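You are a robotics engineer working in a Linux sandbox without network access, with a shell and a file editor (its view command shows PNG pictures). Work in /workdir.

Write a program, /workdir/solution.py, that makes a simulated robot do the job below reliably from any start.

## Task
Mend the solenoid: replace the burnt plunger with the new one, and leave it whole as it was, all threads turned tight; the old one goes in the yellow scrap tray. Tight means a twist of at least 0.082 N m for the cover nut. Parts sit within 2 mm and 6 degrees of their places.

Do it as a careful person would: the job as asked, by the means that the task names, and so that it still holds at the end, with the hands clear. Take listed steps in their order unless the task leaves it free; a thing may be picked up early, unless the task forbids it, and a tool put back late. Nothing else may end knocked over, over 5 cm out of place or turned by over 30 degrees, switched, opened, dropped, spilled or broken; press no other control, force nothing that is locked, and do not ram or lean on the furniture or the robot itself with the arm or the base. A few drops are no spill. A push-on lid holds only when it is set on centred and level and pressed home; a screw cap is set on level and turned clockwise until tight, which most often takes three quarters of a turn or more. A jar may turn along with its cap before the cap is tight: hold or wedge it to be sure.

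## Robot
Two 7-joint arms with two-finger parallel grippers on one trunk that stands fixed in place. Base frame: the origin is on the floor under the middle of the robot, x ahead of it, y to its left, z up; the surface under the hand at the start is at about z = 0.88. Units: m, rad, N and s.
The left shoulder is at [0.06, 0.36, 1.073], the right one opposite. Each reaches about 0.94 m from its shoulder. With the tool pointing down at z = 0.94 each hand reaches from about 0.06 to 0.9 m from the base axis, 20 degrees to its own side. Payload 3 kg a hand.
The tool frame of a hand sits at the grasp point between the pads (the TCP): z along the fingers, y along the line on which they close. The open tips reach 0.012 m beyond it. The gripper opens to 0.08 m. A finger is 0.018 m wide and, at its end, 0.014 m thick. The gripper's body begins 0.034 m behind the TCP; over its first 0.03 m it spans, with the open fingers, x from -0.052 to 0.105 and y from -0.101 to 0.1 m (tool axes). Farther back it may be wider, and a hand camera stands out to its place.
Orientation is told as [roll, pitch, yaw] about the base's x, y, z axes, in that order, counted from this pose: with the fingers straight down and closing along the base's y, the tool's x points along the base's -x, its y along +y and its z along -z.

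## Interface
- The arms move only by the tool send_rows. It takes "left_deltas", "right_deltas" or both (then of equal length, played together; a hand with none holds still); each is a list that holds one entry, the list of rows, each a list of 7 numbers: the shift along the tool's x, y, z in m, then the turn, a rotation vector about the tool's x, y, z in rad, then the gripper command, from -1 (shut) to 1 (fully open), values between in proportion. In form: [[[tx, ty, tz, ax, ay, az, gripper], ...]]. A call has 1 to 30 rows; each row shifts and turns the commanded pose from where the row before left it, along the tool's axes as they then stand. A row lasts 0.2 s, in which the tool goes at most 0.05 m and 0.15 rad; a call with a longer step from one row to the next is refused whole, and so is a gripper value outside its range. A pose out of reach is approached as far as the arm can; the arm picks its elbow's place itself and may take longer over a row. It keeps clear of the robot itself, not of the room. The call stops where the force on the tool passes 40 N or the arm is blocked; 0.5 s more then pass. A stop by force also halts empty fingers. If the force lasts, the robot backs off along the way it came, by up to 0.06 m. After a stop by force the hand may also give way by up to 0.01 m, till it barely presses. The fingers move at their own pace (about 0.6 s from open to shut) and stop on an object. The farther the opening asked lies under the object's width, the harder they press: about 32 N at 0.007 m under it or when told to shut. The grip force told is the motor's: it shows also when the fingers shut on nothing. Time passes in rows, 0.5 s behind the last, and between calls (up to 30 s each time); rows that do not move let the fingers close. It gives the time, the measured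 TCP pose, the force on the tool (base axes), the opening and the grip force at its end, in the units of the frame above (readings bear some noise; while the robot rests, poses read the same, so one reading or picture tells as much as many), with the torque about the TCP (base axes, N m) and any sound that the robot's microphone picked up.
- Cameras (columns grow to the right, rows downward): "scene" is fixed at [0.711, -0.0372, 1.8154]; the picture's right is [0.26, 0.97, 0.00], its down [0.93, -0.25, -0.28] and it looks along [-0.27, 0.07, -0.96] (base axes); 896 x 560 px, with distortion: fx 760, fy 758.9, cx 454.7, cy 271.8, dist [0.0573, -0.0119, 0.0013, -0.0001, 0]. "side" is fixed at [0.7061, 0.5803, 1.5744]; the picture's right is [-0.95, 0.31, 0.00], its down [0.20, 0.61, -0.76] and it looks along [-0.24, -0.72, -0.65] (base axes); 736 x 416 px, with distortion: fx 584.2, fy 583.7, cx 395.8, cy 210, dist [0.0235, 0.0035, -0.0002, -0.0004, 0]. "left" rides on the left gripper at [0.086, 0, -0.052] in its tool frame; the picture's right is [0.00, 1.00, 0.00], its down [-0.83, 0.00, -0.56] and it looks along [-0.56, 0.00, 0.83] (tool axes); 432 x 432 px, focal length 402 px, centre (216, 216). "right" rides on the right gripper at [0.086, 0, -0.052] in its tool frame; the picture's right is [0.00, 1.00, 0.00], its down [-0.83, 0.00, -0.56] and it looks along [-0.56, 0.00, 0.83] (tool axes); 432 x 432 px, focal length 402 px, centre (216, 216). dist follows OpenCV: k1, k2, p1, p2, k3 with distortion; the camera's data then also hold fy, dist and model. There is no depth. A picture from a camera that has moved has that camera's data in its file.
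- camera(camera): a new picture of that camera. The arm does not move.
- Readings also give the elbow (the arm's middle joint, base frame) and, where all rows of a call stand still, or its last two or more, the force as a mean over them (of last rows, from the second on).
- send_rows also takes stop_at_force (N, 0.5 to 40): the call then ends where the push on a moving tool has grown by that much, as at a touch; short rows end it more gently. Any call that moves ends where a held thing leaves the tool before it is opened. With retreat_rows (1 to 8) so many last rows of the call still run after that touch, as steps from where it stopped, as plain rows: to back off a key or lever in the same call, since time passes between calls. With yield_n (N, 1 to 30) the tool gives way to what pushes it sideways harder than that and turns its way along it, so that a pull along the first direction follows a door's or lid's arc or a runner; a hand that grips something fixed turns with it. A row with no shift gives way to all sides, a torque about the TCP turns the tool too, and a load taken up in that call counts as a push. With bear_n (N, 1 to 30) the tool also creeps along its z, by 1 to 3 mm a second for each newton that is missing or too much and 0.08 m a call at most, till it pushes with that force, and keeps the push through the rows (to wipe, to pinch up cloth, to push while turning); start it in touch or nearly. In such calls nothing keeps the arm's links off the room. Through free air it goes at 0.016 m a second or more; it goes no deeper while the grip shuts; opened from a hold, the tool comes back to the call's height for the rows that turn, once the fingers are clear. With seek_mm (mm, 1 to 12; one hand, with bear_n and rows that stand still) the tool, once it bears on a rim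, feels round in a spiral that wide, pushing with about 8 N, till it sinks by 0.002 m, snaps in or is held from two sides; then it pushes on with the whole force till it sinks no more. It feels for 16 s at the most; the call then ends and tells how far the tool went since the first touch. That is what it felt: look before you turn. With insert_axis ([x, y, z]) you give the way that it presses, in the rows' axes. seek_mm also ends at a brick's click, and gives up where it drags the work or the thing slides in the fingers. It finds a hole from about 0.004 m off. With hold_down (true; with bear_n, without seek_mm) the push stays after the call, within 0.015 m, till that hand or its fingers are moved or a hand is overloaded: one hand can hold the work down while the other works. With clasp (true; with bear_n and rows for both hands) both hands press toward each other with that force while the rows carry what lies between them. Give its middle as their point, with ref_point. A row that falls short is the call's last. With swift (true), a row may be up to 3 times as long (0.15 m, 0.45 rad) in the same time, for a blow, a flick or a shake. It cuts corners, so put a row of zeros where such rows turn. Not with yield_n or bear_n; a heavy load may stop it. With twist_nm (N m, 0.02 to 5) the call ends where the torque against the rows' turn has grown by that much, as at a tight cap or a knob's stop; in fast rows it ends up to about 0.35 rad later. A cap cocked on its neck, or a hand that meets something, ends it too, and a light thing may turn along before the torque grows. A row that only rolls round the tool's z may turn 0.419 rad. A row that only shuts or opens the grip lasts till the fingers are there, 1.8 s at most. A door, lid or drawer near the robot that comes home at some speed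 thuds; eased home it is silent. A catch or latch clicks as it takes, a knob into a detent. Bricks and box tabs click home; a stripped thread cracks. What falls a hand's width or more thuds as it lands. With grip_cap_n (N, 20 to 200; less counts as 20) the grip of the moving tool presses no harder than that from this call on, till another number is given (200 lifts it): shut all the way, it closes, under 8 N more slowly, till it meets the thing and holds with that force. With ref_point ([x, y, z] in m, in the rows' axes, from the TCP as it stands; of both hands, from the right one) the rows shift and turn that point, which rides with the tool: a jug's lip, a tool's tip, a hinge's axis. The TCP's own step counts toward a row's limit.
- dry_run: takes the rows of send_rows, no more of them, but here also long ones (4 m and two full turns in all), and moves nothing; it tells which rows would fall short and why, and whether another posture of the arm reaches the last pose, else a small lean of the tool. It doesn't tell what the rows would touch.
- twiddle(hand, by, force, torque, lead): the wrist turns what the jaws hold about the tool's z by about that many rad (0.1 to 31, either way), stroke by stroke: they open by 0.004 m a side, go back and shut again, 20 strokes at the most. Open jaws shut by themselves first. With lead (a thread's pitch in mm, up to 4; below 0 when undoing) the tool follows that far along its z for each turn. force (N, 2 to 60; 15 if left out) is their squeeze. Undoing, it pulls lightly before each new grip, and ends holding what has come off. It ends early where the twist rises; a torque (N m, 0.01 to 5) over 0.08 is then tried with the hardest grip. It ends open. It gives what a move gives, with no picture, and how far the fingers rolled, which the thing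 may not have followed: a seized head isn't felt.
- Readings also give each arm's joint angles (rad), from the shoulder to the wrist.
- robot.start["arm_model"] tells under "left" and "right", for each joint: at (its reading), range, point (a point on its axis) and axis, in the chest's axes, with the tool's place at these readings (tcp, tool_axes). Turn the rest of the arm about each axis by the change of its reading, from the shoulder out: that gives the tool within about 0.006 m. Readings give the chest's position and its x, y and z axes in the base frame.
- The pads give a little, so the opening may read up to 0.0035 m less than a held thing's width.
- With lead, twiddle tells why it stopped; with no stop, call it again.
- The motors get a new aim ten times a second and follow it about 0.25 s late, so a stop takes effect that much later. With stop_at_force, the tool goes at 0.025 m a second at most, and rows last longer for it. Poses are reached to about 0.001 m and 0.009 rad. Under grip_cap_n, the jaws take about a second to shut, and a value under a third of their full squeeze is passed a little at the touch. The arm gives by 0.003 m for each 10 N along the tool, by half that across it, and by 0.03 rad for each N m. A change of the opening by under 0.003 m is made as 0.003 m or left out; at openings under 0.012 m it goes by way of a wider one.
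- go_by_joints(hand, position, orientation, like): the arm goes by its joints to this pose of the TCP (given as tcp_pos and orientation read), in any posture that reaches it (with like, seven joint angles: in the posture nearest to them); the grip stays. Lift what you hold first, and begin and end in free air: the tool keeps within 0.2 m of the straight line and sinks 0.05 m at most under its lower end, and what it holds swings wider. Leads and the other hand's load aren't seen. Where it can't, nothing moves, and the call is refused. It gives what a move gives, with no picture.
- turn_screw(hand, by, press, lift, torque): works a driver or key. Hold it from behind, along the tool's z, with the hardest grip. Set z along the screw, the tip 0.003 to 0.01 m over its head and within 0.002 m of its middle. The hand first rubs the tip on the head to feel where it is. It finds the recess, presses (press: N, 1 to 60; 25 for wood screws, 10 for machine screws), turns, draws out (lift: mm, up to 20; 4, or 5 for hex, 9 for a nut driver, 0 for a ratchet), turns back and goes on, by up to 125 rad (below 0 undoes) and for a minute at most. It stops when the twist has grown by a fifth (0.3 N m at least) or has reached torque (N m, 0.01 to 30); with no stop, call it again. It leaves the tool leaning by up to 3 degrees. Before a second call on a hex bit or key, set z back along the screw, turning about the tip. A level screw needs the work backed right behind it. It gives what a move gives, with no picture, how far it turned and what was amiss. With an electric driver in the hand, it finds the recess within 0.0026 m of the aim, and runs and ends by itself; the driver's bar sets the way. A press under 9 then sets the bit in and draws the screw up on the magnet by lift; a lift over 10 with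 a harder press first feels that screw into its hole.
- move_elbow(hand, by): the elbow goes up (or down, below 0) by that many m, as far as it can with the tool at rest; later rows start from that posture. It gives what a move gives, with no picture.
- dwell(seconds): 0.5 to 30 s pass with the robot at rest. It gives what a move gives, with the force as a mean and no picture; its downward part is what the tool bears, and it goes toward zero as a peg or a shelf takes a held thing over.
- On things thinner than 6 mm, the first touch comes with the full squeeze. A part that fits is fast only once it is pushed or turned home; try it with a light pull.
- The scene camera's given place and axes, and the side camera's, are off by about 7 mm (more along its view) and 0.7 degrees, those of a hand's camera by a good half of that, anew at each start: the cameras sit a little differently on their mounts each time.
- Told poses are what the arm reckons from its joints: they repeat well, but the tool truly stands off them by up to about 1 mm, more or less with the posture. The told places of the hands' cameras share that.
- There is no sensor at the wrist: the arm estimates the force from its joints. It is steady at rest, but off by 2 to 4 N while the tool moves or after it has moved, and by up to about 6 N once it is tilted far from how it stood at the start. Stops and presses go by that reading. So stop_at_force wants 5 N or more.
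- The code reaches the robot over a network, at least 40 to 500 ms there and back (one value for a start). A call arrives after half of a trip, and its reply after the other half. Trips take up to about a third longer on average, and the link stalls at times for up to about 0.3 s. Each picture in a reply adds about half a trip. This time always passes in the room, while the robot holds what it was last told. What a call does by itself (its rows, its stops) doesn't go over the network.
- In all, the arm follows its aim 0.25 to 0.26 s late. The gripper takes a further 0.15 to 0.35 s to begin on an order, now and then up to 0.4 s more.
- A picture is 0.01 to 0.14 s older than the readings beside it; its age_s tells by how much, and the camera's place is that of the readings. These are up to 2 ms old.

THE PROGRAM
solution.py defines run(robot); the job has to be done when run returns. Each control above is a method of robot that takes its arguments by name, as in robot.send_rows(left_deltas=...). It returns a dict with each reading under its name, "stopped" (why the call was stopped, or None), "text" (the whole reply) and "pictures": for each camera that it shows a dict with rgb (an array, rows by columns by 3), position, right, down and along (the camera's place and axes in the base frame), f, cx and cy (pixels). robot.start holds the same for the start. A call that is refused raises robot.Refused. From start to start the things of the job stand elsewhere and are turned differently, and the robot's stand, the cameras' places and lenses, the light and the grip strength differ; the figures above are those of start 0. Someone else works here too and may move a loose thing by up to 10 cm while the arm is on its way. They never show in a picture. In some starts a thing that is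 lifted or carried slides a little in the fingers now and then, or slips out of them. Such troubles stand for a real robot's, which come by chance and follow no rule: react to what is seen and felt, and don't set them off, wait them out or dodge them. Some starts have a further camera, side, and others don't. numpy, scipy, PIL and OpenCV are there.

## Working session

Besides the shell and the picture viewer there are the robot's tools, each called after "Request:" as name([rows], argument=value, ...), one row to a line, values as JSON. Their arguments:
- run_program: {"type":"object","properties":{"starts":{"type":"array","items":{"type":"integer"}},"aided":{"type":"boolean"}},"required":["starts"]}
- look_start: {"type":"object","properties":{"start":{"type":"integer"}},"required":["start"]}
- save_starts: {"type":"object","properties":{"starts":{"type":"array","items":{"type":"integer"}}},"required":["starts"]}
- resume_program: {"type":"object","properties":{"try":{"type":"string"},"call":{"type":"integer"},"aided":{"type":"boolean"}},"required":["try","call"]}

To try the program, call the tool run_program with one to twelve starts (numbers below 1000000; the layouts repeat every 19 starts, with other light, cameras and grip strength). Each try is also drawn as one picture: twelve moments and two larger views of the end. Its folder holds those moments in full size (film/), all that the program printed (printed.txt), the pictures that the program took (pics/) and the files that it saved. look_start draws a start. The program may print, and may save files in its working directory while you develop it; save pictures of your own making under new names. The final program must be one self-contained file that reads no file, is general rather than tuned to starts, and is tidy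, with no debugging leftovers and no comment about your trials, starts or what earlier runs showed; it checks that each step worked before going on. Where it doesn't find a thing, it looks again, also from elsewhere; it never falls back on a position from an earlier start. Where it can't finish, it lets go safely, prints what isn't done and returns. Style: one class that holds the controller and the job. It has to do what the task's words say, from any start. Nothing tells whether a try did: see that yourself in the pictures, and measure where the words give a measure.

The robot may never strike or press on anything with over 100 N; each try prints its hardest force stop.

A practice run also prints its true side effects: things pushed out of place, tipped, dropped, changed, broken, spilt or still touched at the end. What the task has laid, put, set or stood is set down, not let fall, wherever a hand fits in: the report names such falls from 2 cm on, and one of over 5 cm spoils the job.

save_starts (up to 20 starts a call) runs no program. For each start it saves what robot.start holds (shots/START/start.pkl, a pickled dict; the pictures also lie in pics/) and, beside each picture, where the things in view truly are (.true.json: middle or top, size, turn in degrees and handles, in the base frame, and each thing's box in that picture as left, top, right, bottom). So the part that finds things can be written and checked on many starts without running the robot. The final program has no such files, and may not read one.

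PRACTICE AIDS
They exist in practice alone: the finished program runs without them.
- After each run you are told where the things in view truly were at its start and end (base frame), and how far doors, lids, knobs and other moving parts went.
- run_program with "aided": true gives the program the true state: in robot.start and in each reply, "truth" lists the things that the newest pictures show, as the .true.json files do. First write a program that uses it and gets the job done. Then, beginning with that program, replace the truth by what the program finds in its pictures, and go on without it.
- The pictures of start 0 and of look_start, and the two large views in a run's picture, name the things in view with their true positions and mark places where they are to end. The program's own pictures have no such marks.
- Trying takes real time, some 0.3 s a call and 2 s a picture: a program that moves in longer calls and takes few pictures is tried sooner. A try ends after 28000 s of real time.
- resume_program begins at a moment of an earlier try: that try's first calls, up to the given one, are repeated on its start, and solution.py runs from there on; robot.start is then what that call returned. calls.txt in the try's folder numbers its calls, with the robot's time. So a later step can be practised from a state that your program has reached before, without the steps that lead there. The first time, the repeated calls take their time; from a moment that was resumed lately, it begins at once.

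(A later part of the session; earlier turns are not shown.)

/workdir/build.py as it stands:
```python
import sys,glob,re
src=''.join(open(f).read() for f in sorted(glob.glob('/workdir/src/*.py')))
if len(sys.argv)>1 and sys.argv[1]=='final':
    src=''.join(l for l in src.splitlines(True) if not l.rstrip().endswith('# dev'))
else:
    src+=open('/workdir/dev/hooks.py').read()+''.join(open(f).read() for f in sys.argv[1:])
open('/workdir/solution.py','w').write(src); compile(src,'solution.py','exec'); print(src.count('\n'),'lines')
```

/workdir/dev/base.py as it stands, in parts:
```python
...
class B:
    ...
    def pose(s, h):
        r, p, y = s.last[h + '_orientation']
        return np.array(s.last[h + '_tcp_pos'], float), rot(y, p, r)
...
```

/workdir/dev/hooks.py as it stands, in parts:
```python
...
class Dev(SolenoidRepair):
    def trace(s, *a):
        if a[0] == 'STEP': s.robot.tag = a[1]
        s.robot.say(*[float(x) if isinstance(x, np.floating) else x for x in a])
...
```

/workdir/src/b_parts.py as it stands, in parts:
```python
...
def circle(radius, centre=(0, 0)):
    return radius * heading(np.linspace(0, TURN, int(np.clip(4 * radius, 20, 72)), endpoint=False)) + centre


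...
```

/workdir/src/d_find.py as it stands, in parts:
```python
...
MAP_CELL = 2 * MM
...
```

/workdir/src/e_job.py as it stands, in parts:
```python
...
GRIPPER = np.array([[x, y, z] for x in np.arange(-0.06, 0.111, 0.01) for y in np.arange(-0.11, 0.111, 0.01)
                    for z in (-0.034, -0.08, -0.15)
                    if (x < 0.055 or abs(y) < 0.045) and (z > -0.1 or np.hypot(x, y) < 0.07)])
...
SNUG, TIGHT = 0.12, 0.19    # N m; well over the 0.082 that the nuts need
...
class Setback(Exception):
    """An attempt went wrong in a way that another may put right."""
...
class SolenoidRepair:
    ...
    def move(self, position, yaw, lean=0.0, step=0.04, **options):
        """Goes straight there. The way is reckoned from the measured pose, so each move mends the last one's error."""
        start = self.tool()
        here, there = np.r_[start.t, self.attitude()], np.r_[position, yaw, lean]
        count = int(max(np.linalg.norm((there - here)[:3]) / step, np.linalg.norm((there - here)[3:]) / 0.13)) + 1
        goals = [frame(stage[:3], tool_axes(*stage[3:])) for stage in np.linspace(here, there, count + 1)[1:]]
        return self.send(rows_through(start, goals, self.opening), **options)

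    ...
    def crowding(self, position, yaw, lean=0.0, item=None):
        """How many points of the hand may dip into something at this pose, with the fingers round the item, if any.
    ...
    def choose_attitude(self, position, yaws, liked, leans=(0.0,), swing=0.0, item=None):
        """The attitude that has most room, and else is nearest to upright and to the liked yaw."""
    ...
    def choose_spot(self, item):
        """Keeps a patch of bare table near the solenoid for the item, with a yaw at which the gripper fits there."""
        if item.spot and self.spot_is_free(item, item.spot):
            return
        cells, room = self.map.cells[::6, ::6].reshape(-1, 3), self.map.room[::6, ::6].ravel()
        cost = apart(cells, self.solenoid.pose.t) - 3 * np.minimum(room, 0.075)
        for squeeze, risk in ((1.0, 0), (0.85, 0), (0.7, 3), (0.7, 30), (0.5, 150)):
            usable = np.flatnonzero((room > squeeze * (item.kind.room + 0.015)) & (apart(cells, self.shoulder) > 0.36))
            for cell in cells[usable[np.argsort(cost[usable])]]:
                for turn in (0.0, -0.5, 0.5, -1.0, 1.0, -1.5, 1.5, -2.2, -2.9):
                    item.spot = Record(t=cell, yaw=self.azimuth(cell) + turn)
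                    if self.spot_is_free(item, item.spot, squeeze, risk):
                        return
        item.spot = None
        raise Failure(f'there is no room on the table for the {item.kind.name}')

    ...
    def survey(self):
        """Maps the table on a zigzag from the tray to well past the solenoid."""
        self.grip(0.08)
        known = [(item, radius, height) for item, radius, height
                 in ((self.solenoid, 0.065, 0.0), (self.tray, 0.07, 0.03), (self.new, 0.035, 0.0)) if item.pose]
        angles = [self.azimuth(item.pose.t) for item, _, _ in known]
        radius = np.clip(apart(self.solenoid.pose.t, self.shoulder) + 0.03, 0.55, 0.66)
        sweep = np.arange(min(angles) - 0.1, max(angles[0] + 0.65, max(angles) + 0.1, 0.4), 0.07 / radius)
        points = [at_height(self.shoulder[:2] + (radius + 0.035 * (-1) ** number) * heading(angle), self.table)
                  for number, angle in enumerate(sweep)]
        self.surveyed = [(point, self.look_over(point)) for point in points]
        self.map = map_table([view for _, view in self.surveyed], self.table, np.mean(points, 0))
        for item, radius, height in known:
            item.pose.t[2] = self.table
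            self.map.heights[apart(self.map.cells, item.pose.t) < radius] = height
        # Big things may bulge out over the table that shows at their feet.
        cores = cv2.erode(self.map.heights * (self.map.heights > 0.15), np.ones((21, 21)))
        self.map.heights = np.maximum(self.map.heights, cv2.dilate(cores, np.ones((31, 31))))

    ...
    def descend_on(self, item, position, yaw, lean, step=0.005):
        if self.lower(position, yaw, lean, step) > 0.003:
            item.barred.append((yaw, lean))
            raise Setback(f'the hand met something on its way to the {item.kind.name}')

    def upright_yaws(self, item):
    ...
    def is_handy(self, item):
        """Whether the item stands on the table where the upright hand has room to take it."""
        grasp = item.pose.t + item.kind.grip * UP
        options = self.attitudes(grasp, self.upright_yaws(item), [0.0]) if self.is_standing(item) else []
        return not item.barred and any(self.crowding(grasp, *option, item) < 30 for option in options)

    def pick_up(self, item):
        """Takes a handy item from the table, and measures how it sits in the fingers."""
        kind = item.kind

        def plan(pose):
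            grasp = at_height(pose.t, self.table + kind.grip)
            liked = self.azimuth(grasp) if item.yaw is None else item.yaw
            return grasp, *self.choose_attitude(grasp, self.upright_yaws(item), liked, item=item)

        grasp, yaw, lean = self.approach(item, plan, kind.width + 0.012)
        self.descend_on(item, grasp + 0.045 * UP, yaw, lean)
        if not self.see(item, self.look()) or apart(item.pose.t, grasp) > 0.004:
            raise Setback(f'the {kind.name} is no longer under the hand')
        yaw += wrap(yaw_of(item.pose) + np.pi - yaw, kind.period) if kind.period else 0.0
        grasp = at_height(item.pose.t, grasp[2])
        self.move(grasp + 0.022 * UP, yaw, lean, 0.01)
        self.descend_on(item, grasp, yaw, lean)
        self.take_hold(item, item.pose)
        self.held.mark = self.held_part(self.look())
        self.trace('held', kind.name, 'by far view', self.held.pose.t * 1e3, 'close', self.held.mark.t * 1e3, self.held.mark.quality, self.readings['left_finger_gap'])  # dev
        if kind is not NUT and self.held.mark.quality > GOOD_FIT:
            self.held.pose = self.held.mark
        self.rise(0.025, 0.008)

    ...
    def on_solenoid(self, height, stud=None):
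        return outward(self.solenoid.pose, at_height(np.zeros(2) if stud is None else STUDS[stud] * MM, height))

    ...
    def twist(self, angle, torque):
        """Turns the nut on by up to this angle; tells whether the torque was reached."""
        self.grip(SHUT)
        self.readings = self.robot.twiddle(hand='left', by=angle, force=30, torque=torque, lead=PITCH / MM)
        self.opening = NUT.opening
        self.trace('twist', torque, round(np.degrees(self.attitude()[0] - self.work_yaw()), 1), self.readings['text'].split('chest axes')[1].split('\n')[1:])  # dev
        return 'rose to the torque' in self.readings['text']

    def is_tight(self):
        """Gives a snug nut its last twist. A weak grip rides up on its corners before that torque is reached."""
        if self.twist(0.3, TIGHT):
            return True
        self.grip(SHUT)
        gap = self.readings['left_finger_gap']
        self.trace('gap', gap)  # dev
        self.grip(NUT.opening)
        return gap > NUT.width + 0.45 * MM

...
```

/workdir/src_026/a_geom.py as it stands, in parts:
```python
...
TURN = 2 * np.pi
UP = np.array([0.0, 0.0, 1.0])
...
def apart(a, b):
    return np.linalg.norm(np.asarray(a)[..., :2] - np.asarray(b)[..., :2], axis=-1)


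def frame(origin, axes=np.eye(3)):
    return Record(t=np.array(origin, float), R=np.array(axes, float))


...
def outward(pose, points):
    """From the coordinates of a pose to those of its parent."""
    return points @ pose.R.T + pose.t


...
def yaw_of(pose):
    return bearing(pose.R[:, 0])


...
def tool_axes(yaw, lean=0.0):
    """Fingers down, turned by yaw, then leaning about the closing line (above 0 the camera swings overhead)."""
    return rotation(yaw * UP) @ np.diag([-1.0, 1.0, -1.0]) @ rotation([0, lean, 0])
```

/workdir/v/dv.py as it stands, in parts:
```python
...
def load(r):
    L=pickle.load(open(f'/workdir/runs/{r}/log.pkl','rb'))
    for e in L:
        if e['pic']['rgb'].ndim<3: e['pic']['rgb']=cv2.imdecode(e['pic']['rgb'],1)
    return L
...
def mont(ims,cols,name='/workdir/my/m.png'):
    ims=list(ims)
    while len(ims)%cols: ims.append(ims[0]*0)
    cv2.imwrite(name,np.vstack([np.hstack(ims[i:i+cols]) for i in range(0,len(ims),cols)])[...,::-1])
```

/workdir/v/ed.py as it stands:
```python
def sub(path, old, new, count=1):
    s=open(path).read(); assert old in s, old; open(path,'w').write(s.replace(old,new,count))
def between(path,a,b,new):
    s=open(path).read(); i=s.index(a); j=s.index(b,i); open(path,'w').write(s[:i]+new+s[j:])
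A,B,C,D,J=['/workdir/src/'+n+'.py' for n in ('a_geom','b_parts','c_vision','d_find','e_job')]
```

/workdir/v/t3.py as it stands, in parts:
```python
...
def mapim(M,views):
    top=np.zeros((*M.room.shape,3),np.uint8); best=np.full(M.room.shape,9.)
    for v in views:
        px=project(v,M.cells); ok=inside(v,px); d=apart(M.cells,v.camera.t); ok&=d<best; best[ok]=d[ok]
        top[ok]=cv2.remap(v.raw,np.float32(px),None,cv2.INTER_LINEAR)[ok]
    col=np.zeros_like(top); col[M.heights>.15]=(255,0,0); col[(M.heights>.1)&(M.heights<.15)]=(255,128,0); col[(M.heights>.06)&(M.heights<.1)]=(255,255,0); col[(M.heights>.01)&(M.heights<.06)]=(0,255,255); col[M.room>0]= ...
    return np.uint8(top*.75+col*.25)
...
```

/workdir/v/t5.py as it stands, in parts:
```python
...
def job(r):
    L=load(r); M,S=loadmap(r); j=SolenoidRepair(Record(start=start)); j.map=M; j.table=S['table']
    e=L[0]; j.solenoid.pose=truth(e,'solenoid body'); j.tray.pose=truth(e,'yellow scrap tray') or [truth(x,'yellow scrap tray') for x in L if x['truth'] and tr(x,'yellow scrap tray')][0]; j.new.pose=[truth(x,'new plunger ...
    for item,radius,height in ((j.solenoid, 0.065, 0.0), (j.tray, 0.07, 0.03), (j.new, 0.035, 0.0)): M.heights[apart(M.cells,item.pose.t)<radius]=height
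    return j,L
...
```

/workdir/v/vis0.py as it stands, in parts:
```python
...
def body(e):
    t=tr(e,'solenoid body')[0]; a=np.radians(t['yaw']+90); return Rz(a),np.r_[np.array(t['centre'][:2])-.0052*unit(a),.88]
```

View /workdir/my/m.png

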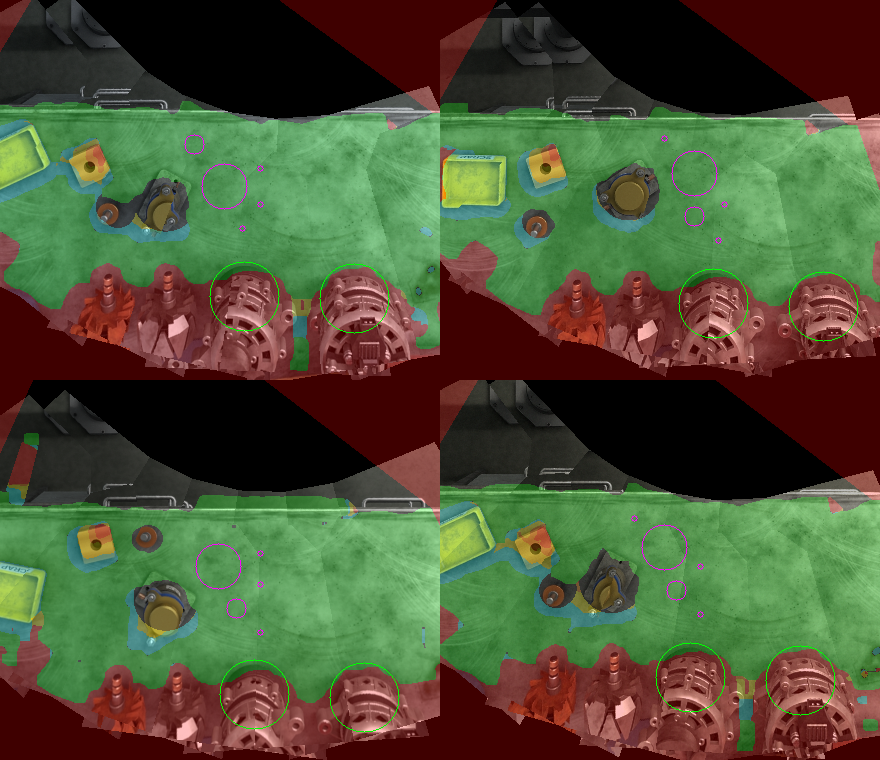

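```bash
cd /workdir && grep -n "PECK\|studs\|hold\|held cover nut" runs/027_start140/trace.txt | tail -34 | cut -c1-200; for s in runs/027_start* runs/026_start*; do echo -n "$(basename $s): "; grep "PECK" $s/trace.txt | awk '{printf "%s%s ", substr($6,1,1), ($6=="nut"||$6=="plunger"||$6=="shield")?$7:$6}'; echo; done
```

```text
69: 614 c263 p64 studs [-0.18 -0.1  -0.  ] 0.1827 44
70: 622 c267 p64 PECK new plunger 0 [-0.07  0.08] z 26.7
79: 644 c286 p70 hold [ 0.2  -0.21] -0.0 0.925 0.018
80: 644 c286 p70 studs [-0.01 -0.11 -0.  ] 0.1733 34
81: 650 c290 p70 PECK arc shield 0 [-0.5   0.15] z 69.8
90: 672 c309 p76 hold [0.29 0.46] -2.1976 0.4557 0.043
99: 707 c332 p82 hold [-0.08  0.17] 0.1224 0.6923 0.0431
100: 707 c332 p82 studs [-0.15 -0.09 -0.  ] 0.1241 20
101: 713 c336 p82 PECK cover 0 [-0.  -0.6] z 76.9
107: 728 c348 p86 held cover nut by far view [-0.13  0.   15.66] close [-0.54  0.4  15.66] 0.6428 0.0113
110: 736 c355 p88 hold [0.01 0.  ] 0.0 0.6761 0.0113
111: 736 c355 p88 studs [-0.    0.48 -0.  ] 0.0 3
112: 742 c359 p88 PECK cover nut 0 [-0.96 -0.19] z 86.5
128: 912 c409 p99 held cover nut by far view [ 0.4   0.   15.66] close [ 0.2  -0.   15.66] 0.7986 0.0114
131: 920 c416 p101 hold [-0.4 -0. ] -0.0 0.7038 0.0114
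132: 920 c416 p101 studs [0.4  0.05 0.  ] 0.0 25
133: 926 c420 p101 PECK cover nut 0 [-0.04 -0.68] z 85.9
149:1094 c470 p112 held cover nut by far view [-0.51  0.   15.36] close [-1.92  0.98 15.37] 0.5363 0.0114
152:1103 c477 p114 hold [-0.58  0.01] -0.0 0.5472 0.0114
153:1103 c477 p114 studs [ 0.02 -0.08  0.  ] -0.0 4
155:1107 c481 p114 PECK cover nut 0 [-0.35 -0.08] z 94.5
157:1112 c486 p114 PECK cover nut 1 [-0.81 -0.1 ] z 94.4
160:1118 c492 p114 PECK cover nut 2 [ 0.19 -0.  ] z 94.3
162:1123 c497 p114 PECK cover nut 3 [-0.49  0.29] z 94.4
164:1125 c500 p115 hold [-0.59 -0.01] 0.0 0.4982 0.0114
165:1125 c500 p115 studs [ 0.01 -0.06  0.  ] -0.0 3
167:1129 c504 p115 PECK cover nut 4 [ 0.74 -1.21] z 94.3
169:1134 c509 p115 PECK cover nut 5 [-1.31 -0.79] z 94.3
172:1140 c515 p115 PECK cover nut 6 [0.79 0.19] z 92.6
175:1147 c521 p115 PECK cover nut 7 [0.81 0.62] z 93.2
177:1148 c524 p116 hold [-0.59  0.  ] 0.0 0.5201 0.0114
178:1148 c524 p116 studs [ 0.02 -0.04  0.  ] -0.0 4
181:1154 c529 p116 PECK cover nut 8 [0.   0.21] z 94.1
182:1160 c534 p116 PECK cover nut 9 [1.14 0.46] z 86.1
027_start118: p0 s0 00 n0 n0 n0 
027_start119: p0 s0 00 n0 n0 n0 
027_start120: p0 s0 00 n0 n0 n0 
027_start121: p0 s0 00 n0 n0 n0 
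027_start122: p0 s0 00 n0 n0 n0 
027_start123: p0 s0 00 n0 n0 n0 
027_start124: p0 s0 00 n0 n0 n0 n1 n2 
027_start127: p0 s0 00 n0 n0 n0 
027_start136: p0 s0 00 n0 n0 n0 
027_start140: p0 s0 00 n0 n0 n0 n1 n2 n3 n4 n5 n6 n7 n8 n9 
027_start141: p0 s0 00 n0 n0 n0 
027_start146: p0 s0 00 n0 n0 n0 
026_start106: p0 s0 00 n0 n0 n0 
026_start107: p0 s0 00 n0 n0 n0 
026_start108: 
026_start109: p0 s0 00 n0 n0 n0 
026_start110: p0 s0 00 n0 n0 n0 
026_start111: p0 s0 00 n0 n0 n0 
026_start112: p0 s0 00 n0 n0 n0 
026_start113: p0 s0 00 n0 n0 n0 
026_start114: p0 s0 00 n0 n0 n0 
026_start115: p0 s0 00 n0 n0 n0 
026_start116: p0 s0 00 n0 n0 n0 
026_start117: p0 s0 00 n0 n1 n2 n3 n4 n0 n0 
```

```bash
cd /workdir && cat > v/t7.py <<'E'
import sys,pickle,re,numpy as np
for r in sys.argv[1:]:
    r=r.split('/')[-1]
    try: L=pickle.load(open(f'/workdir/runs/{r}/log.pkl','rb'))
    except Exception: continue
    T=open(f'/workdir/runs/{r}/trace.txt').read().split('\n')
    out=[]
    for i,l in enumerate(T):
        m=re.match(r'\s*\d+ c(\d+) p(\d+) twist 0\.(19|2\d*) (\S+) .*rolled: ([\d.]+)',l)
        if not m: continue
        p=int(m[2]); a,b=L[p],L[p+1]
        def st(e):
            t=e['truth']; body=[x for x in t if x['name']=='solenoid body'][0]
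            nut=min([x for x in t if x['name']=='cover nut'],key=lambda x:np.linalg.norm(np.array(x['centre'][:2])-e['read']['left_tcp_pos'][:2]))
            return body['yaw'],(nut['yaw']-body['yaw']+15)%60-15
        try: sa,sb=st(a),st(b)
        except Exception: continue
        out.append('%s r%.2f body%+.0f ->%2.0f'%('T' if 'rose' in l else 'c',float(m[5]),sb[0]-sa[0],sb[1]))
    g=max(e['read']['left_grip_force'] for e in L)
    print(r,'grip %.0f'%g,' | '.join(out))
E
python v/t7.py runs/027_start* runs/026_start*
```

```text
027_start118 grip 26 T r0.04 body+0 -> 7 | T r0.02 body+0 -> 6 | T r0.02 body+0 -> 6
027_start119 grip 27 T r0.04 body+0 -> 9 | T r0.04 body-1 -> 7 | T r0.04 body+0 -> 6
027_start120 grip 40 T r0.04 body-1 -> 7 | T r0.04 body+1 -> 5 | T r0.04 body+0 -> 7
027_start121 grip 24 T r0.04 body+0 ->12 | T r0.04 body+0 -> 9 | T r0.02 body+0 -> 7
027_start122 grip 35 T r0.02 body+0 -> 7 | T r0.04 body-2 -> 7 | T r0.02 body-1 -> 7
027_start123 grip 24 T r0.02 body+1 ->10 | T r0.04 body+0 -> 8 | T r0.02 body+0 -> 9
027_start124 grip 26 T r0.04 body+0 -> 7 | T r0.02 body+0 -> 9 | T r0.04 body-1 -> 7
027_start127 grip 34 T r0.04 body-1 -> 8 | T r0.04 body+0 -> 7 | T r0.04 body+0 -> 5
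027_start136 grip 28 T r0.02 body-1 -> 9 | T r0.04 body-1 -> 7 | T r0.04 body+1 -> 7
027_start140 grip 40 T r0.02 body-1 -> 9 | T r0.02 body+0 -> 6 | T r0.04 body+1 -> 5
027_start141 grip 43 T r0.04 body+0 -> 9 | T r0.02 body-1 -> 6 | T r0.04 body+0 -> 8
027_start146 grip 24 T r0.04 body-1 ->10 | T r0.04 body-1 -> 8 | T r0.04 body+0 -> 6
026_start106 grip 45 T r0.04 body+0 -> 8 | T r0.04 body+0 -> 6 | T r0.02 body+0 -> 4
026_start107 grip 35 T r0.04 body+0 -> 7 | T r0.02 body+0 -> 9 | T r0.04 body+0 -> 5
026_start108 grip 0 
026_start109 grip 35 T r0.02 body+0 -> 6 | T r0.02 body-1 -> 7 | T r0.04 body-1 -> 5
026_start110 grip 33 T r0.02 body-1 -> 8 | T r0.04 body+0 -> 6 | T r0.02 body+0 -> 5
026_start111 grip 45 T r0.04 body+0 -> 8 | T r0.04 body-1 -> 6 | T r0.04 body+0 -> 6
026_start112 grip 39 T r0.02 body-1 -> 9 | T r0.04 body-1 -> 8 | T r0.02 body+1 -> 5
026_start113 grip 35 T r0.02 body-1 ->10 | T r0.02 body-1 -> 9 | T r0.02 body-1 -> 8
026_start114 grip 26 T r0.04 body-1 -> 7 | T r0.04 body+0 -> 5 | T r0.02 body-1 -> 5
026_start115 grip 40 c r0.30 body-5 -> 5 | T r0.02 body-2 -> 7 | T r0.04 body-1 -> 5 | T r0.02 body-1 -> 9
026_start116 grip 35 T r0.04 body-1 -> 8 | T r0.02 body-1 -> 8 | T r0.02 body+0 -> 7
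026_start117 grip 32 T r0.02 body+0 -> 7 | T r0.02 body+0 -> 6 | T r0.04 body+0 -> 6
```

```bash
cd /workdir && cp -r src src_027 && python - <<'E'
exec(open('v/ed.py').read())
sub(J,"""            item.barred.append((yaw, lean))
            raise Setback(f'the hand met""","""            item.barred.append((yaw, lean))
            self.blocked.append(Record(t=position))
            raise Setback(f'the hand met""")
sub(J,"""        self.move(grasp + 0.022 * UP, yaw, lean, 0.01)
        self.descend_on(item, grasp, yaw, lean)""","""        self.descend_on(item, grasp + 0.022 * UP, yaw, lean)
        self.descend_on(item, grasp, yaw, lean)""")
sub(J,"np.ones((31, 31))","np.ones((41, 41))")
sub(J,"3 * np.minimum(room, 0.075)","3 * np.minimum(room, 0.09)")
sub(J,"""        if self.twist(0.3, TIGHT):
            return True
""","""        if self.twist(0.3, TIGHT):
            self.twist(0.1, TIGHT + 0.02)
            return True
""")
sub(J,"Gives a snug nut its last twist.","Gives a snug nut its last twists.")
E
cat > v/t8.py <<'E'
exec(open('/workdir/v/t5.py').read().split("if __name__=='__main__':\n    ims")[0])
ims=[]
for r in sys.argv[2:]:
    r=r.split('/')[-1]
    try: j,L=job(r)
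    except Exception as e: print(r,'skip'); continue
    M=j.map; t=time.time()
    cores = cv2.erode(M.heights * (M.heights > 0.15), np.ones((31, 31)))
    M.heights = np.maximum(M.heights, cv2.dilate(cores, np.ones((41, 41))))
    try:
        for item in (j.cover,j.shield,*j.nuts): j.choose_spot(item)
    except Failure as f: print(f)
    alts={x['name']:np.array(x['centre']) for e in L for x in e['truth'] or [] if 'alternator' in x['name'] or 'rotor' in x['name']}
    cl=[]
    for it in (j.cover,j.shield,*j.nuts):
        pts=outward(frame(it.spot.t+it.kind.grip*UP,tool_axes(it.spot.yaw)),GRIPPER[(GRIPPER[:,2]>-.1)&(GRIPPER[:,0]>-.055)&(abs(GRIPPER[:,1])<.101)])
        cl.append(round(1e3*min(apart(pts,c).min()-(.075 if 'alt' in n else .05) for n,c in alts.items())) if alts else None)
    print(r,round(time.time()-t,1),j.is_handy(j.new),'clear',cl,'dist',[round(1e3*apart(i.spot.t,j.solenoid.pose.t)) for i in (j.cover,j.shield,*j.nuts)],'crowd',[j.crowding(j.on_solenoid(.095,s),j.choose_attitude(j.on_solenoid(.095,s),[yaw_of(j.solenoid.pose)+s*TURN/3+k*np.pi for k in (0,1)],0,swing=.52)[0],0,j.nuts[s]) for s in range(3)])
    im=mapim(M,[V(e) for e in L if e['tag']=='find the parts' and e['cam']=='left' and e['read']['left_finger_gap']>.07]).copy()
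    P=lambda t: tuple(np.int32(((np.array(t[:2])-M.corner)/MAP_CELL)[::-1]))
    for it in (j.cover,j.shield,*j.nuts):
        if it.spot: cv2.circle(im,P(it.spot.t),int(it.kind.radius/MAP_CELL),(255,0,255),1)
    ims.append(cv2.resize(im[60:440,40:480],None,fx=.6,fy=.6,interpolation=cv2.INTER_AREA))
mont(ims,int(sys.argv[1]))
E
python v/t8.py 6 runs/027_start* runs/026_start* | sed 's/np.int64//g'
```

```text
027_start118 5.2 True clear [93, 115, 134, 38, 172] dist [160, 247, 124, 150, 142] crowd [(0), (0), (0)]
027_start119 0.9 True clear [38, 25, 12, 28, 122] dist [139, 191, 264, 322, 219] crowd [(80), (0), (58)]
027_start120 1.3 True clear [22, 45, 115, 23, 113] dist [209, 259, 267, 290, 320] crowd [(0), (0), (0)]
027_start121 0.7 True clear [48, 11, 48, 65, 116] dist [142, 219, 222, 270, 280] crowd [(125), (31), (34)]
027_start122 0.3 False clear [40, 116, 23, 134, 73] dist [132, 126, 172, 210, 213] crowd [(12), (0), (22)]
027_start123 0.3 True clear [87, 47, 86, 26, 143] dist [148, 154, 204, 219, 230] crowd [(0), (0), (0)]
027_start124 0.3 True clear [57, 16, 73, 145, 10] dist [135, 171, 213, 215, 244] crowd [(10), (0), (0)]
027_start127 0.2 False clear [114, 33, 159, 37, 120] dist [121, 153, 121, 177, 217] crowd [(6), (0), (0)]
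027_start136 4.1 True clear [47, 37, 53, 60, 88] dist [174, 258, 325, 127, 225] crowd [(0), (0), (0)]
027_start140 0.7 True clear [42, 19, 44, 73, 114] dist [137, 215, 217, 268, 275] crowd [(138), (36), (41)]
027_start141 0.1 False clear [93, 10, 112, 153, 16] dist [140, 142, 194, 121, 197] crowd [(18), (0), (26)]
027_start146 0.3 False clear [143, 24, 27, 135, 162] dist [124, 154, 181, 212, 122] crowd [(4), (0), (0)]
026_start106 0.4 False clear [91, 53, 81, 21, 140] dist [150, 164, 208, 234, 234] crowd [(8), (0), (8)]
026_start107 0.3 True clear [91, 16, 74, 12, 125] dist [150, 159, 217, 225, 234] crowd [(0), (0), (0)]
026_start108 0.2 False clear [76, 134, 51, 152, 86] dist [143, 127, 168, 126, 217] crowd [(4), (0), (0)]
026_start109 0.5 True clear [59, 29, 25, 116, 75] dist [149, 160, 215, 220, 235] crowd [(0), (0), (0)]
026_start110 1.8 True clear [23, 56, 61, 116, 128] dist [234, 252, 301, 215, 322] crowd [(0), (0), (15)]
026_start111 5.5 True clear [124, 26, 120, 250, 61] dist [162, 140, 246, 388, 172] crowd [(0), (0), (2)]
026_start112 0.3 True clear [56, 30, 87, 122, 58] dist [168, 173, 224, 247, 284] crowd [(26), (15), (2)]
026_start113 0.2 True clear [91, 14, 118, 10, 179] dist [135, 163, 208, 216, 222] crowd [(2), (2), (0)]
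026_start114 0.2 True clear [130, 40, 117, 167, 122] dist [143, 162, 215, 122, 273] crowd [(6), (0), (3)]
026_start115 0.4 True clear [128, 85, 120, 18, 62] dist [154, 170, 216, 221, 245] crowd [(0), (0), (0)]
026_start116 0.5 True clear [87, 59, 111, 163, 38] dist [128, 177, 228, 121, 239] crowd [(33), (14), (2)]
026_start117 4.0 True clear [47, 36, 53, 59, 88] dist [177, 260, 327, 130, 227] crowd [(0), (0), (0)]
```

View /workdir/my/m.png

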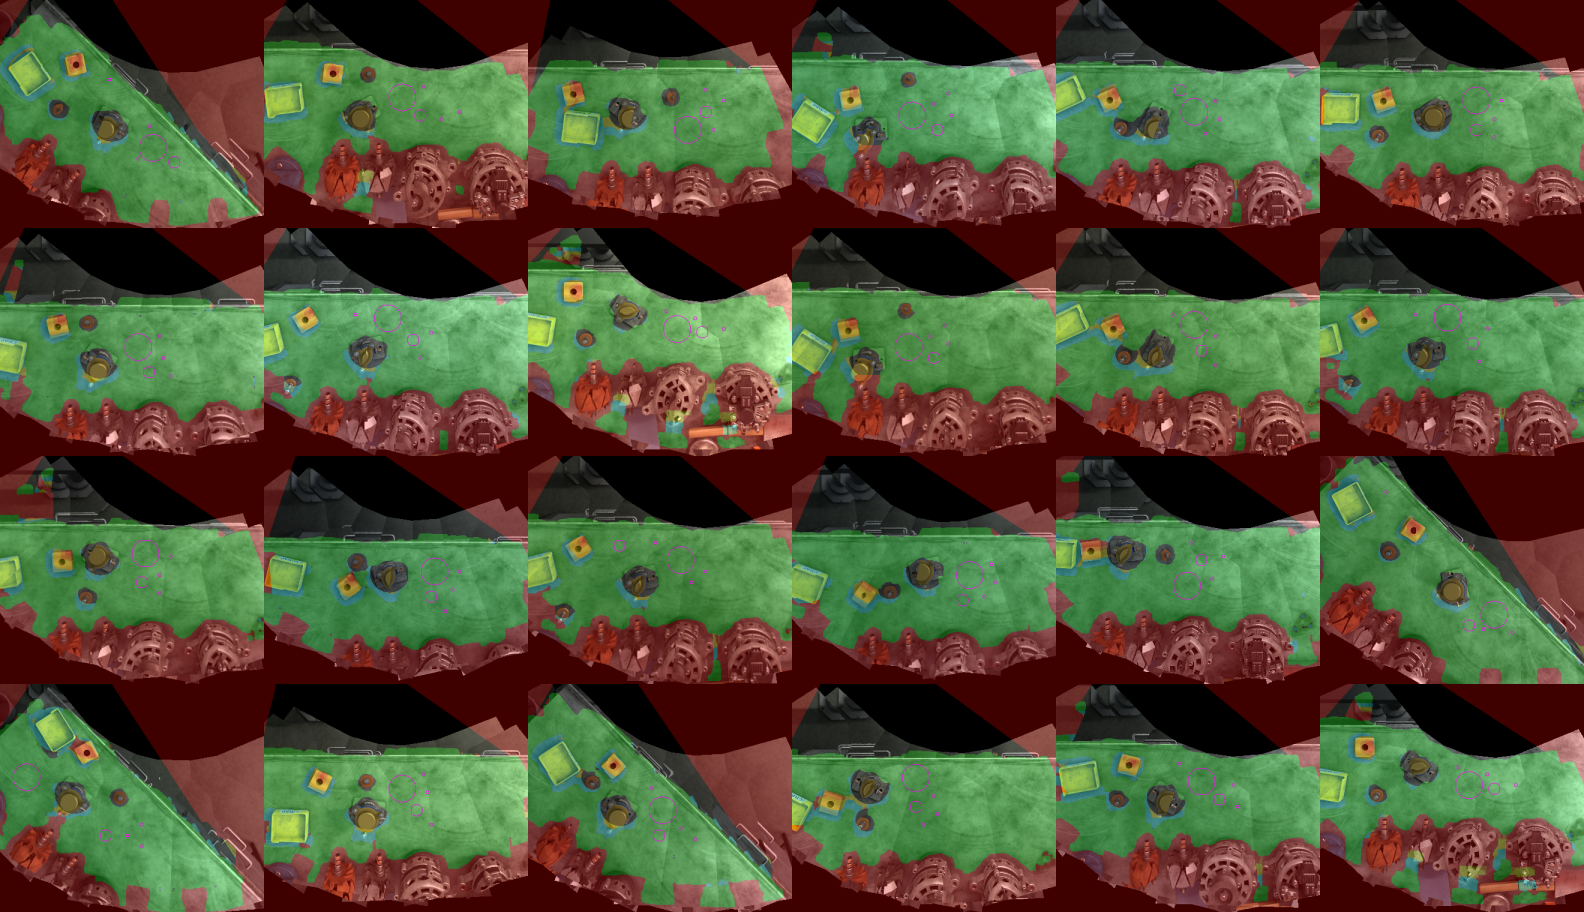

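```bash
cd /workdir && python build.py && python v/lint.py
```

```text
1754 lines
undefined set()
no attr set()
unused ['__getattr__']
long lines 10
```

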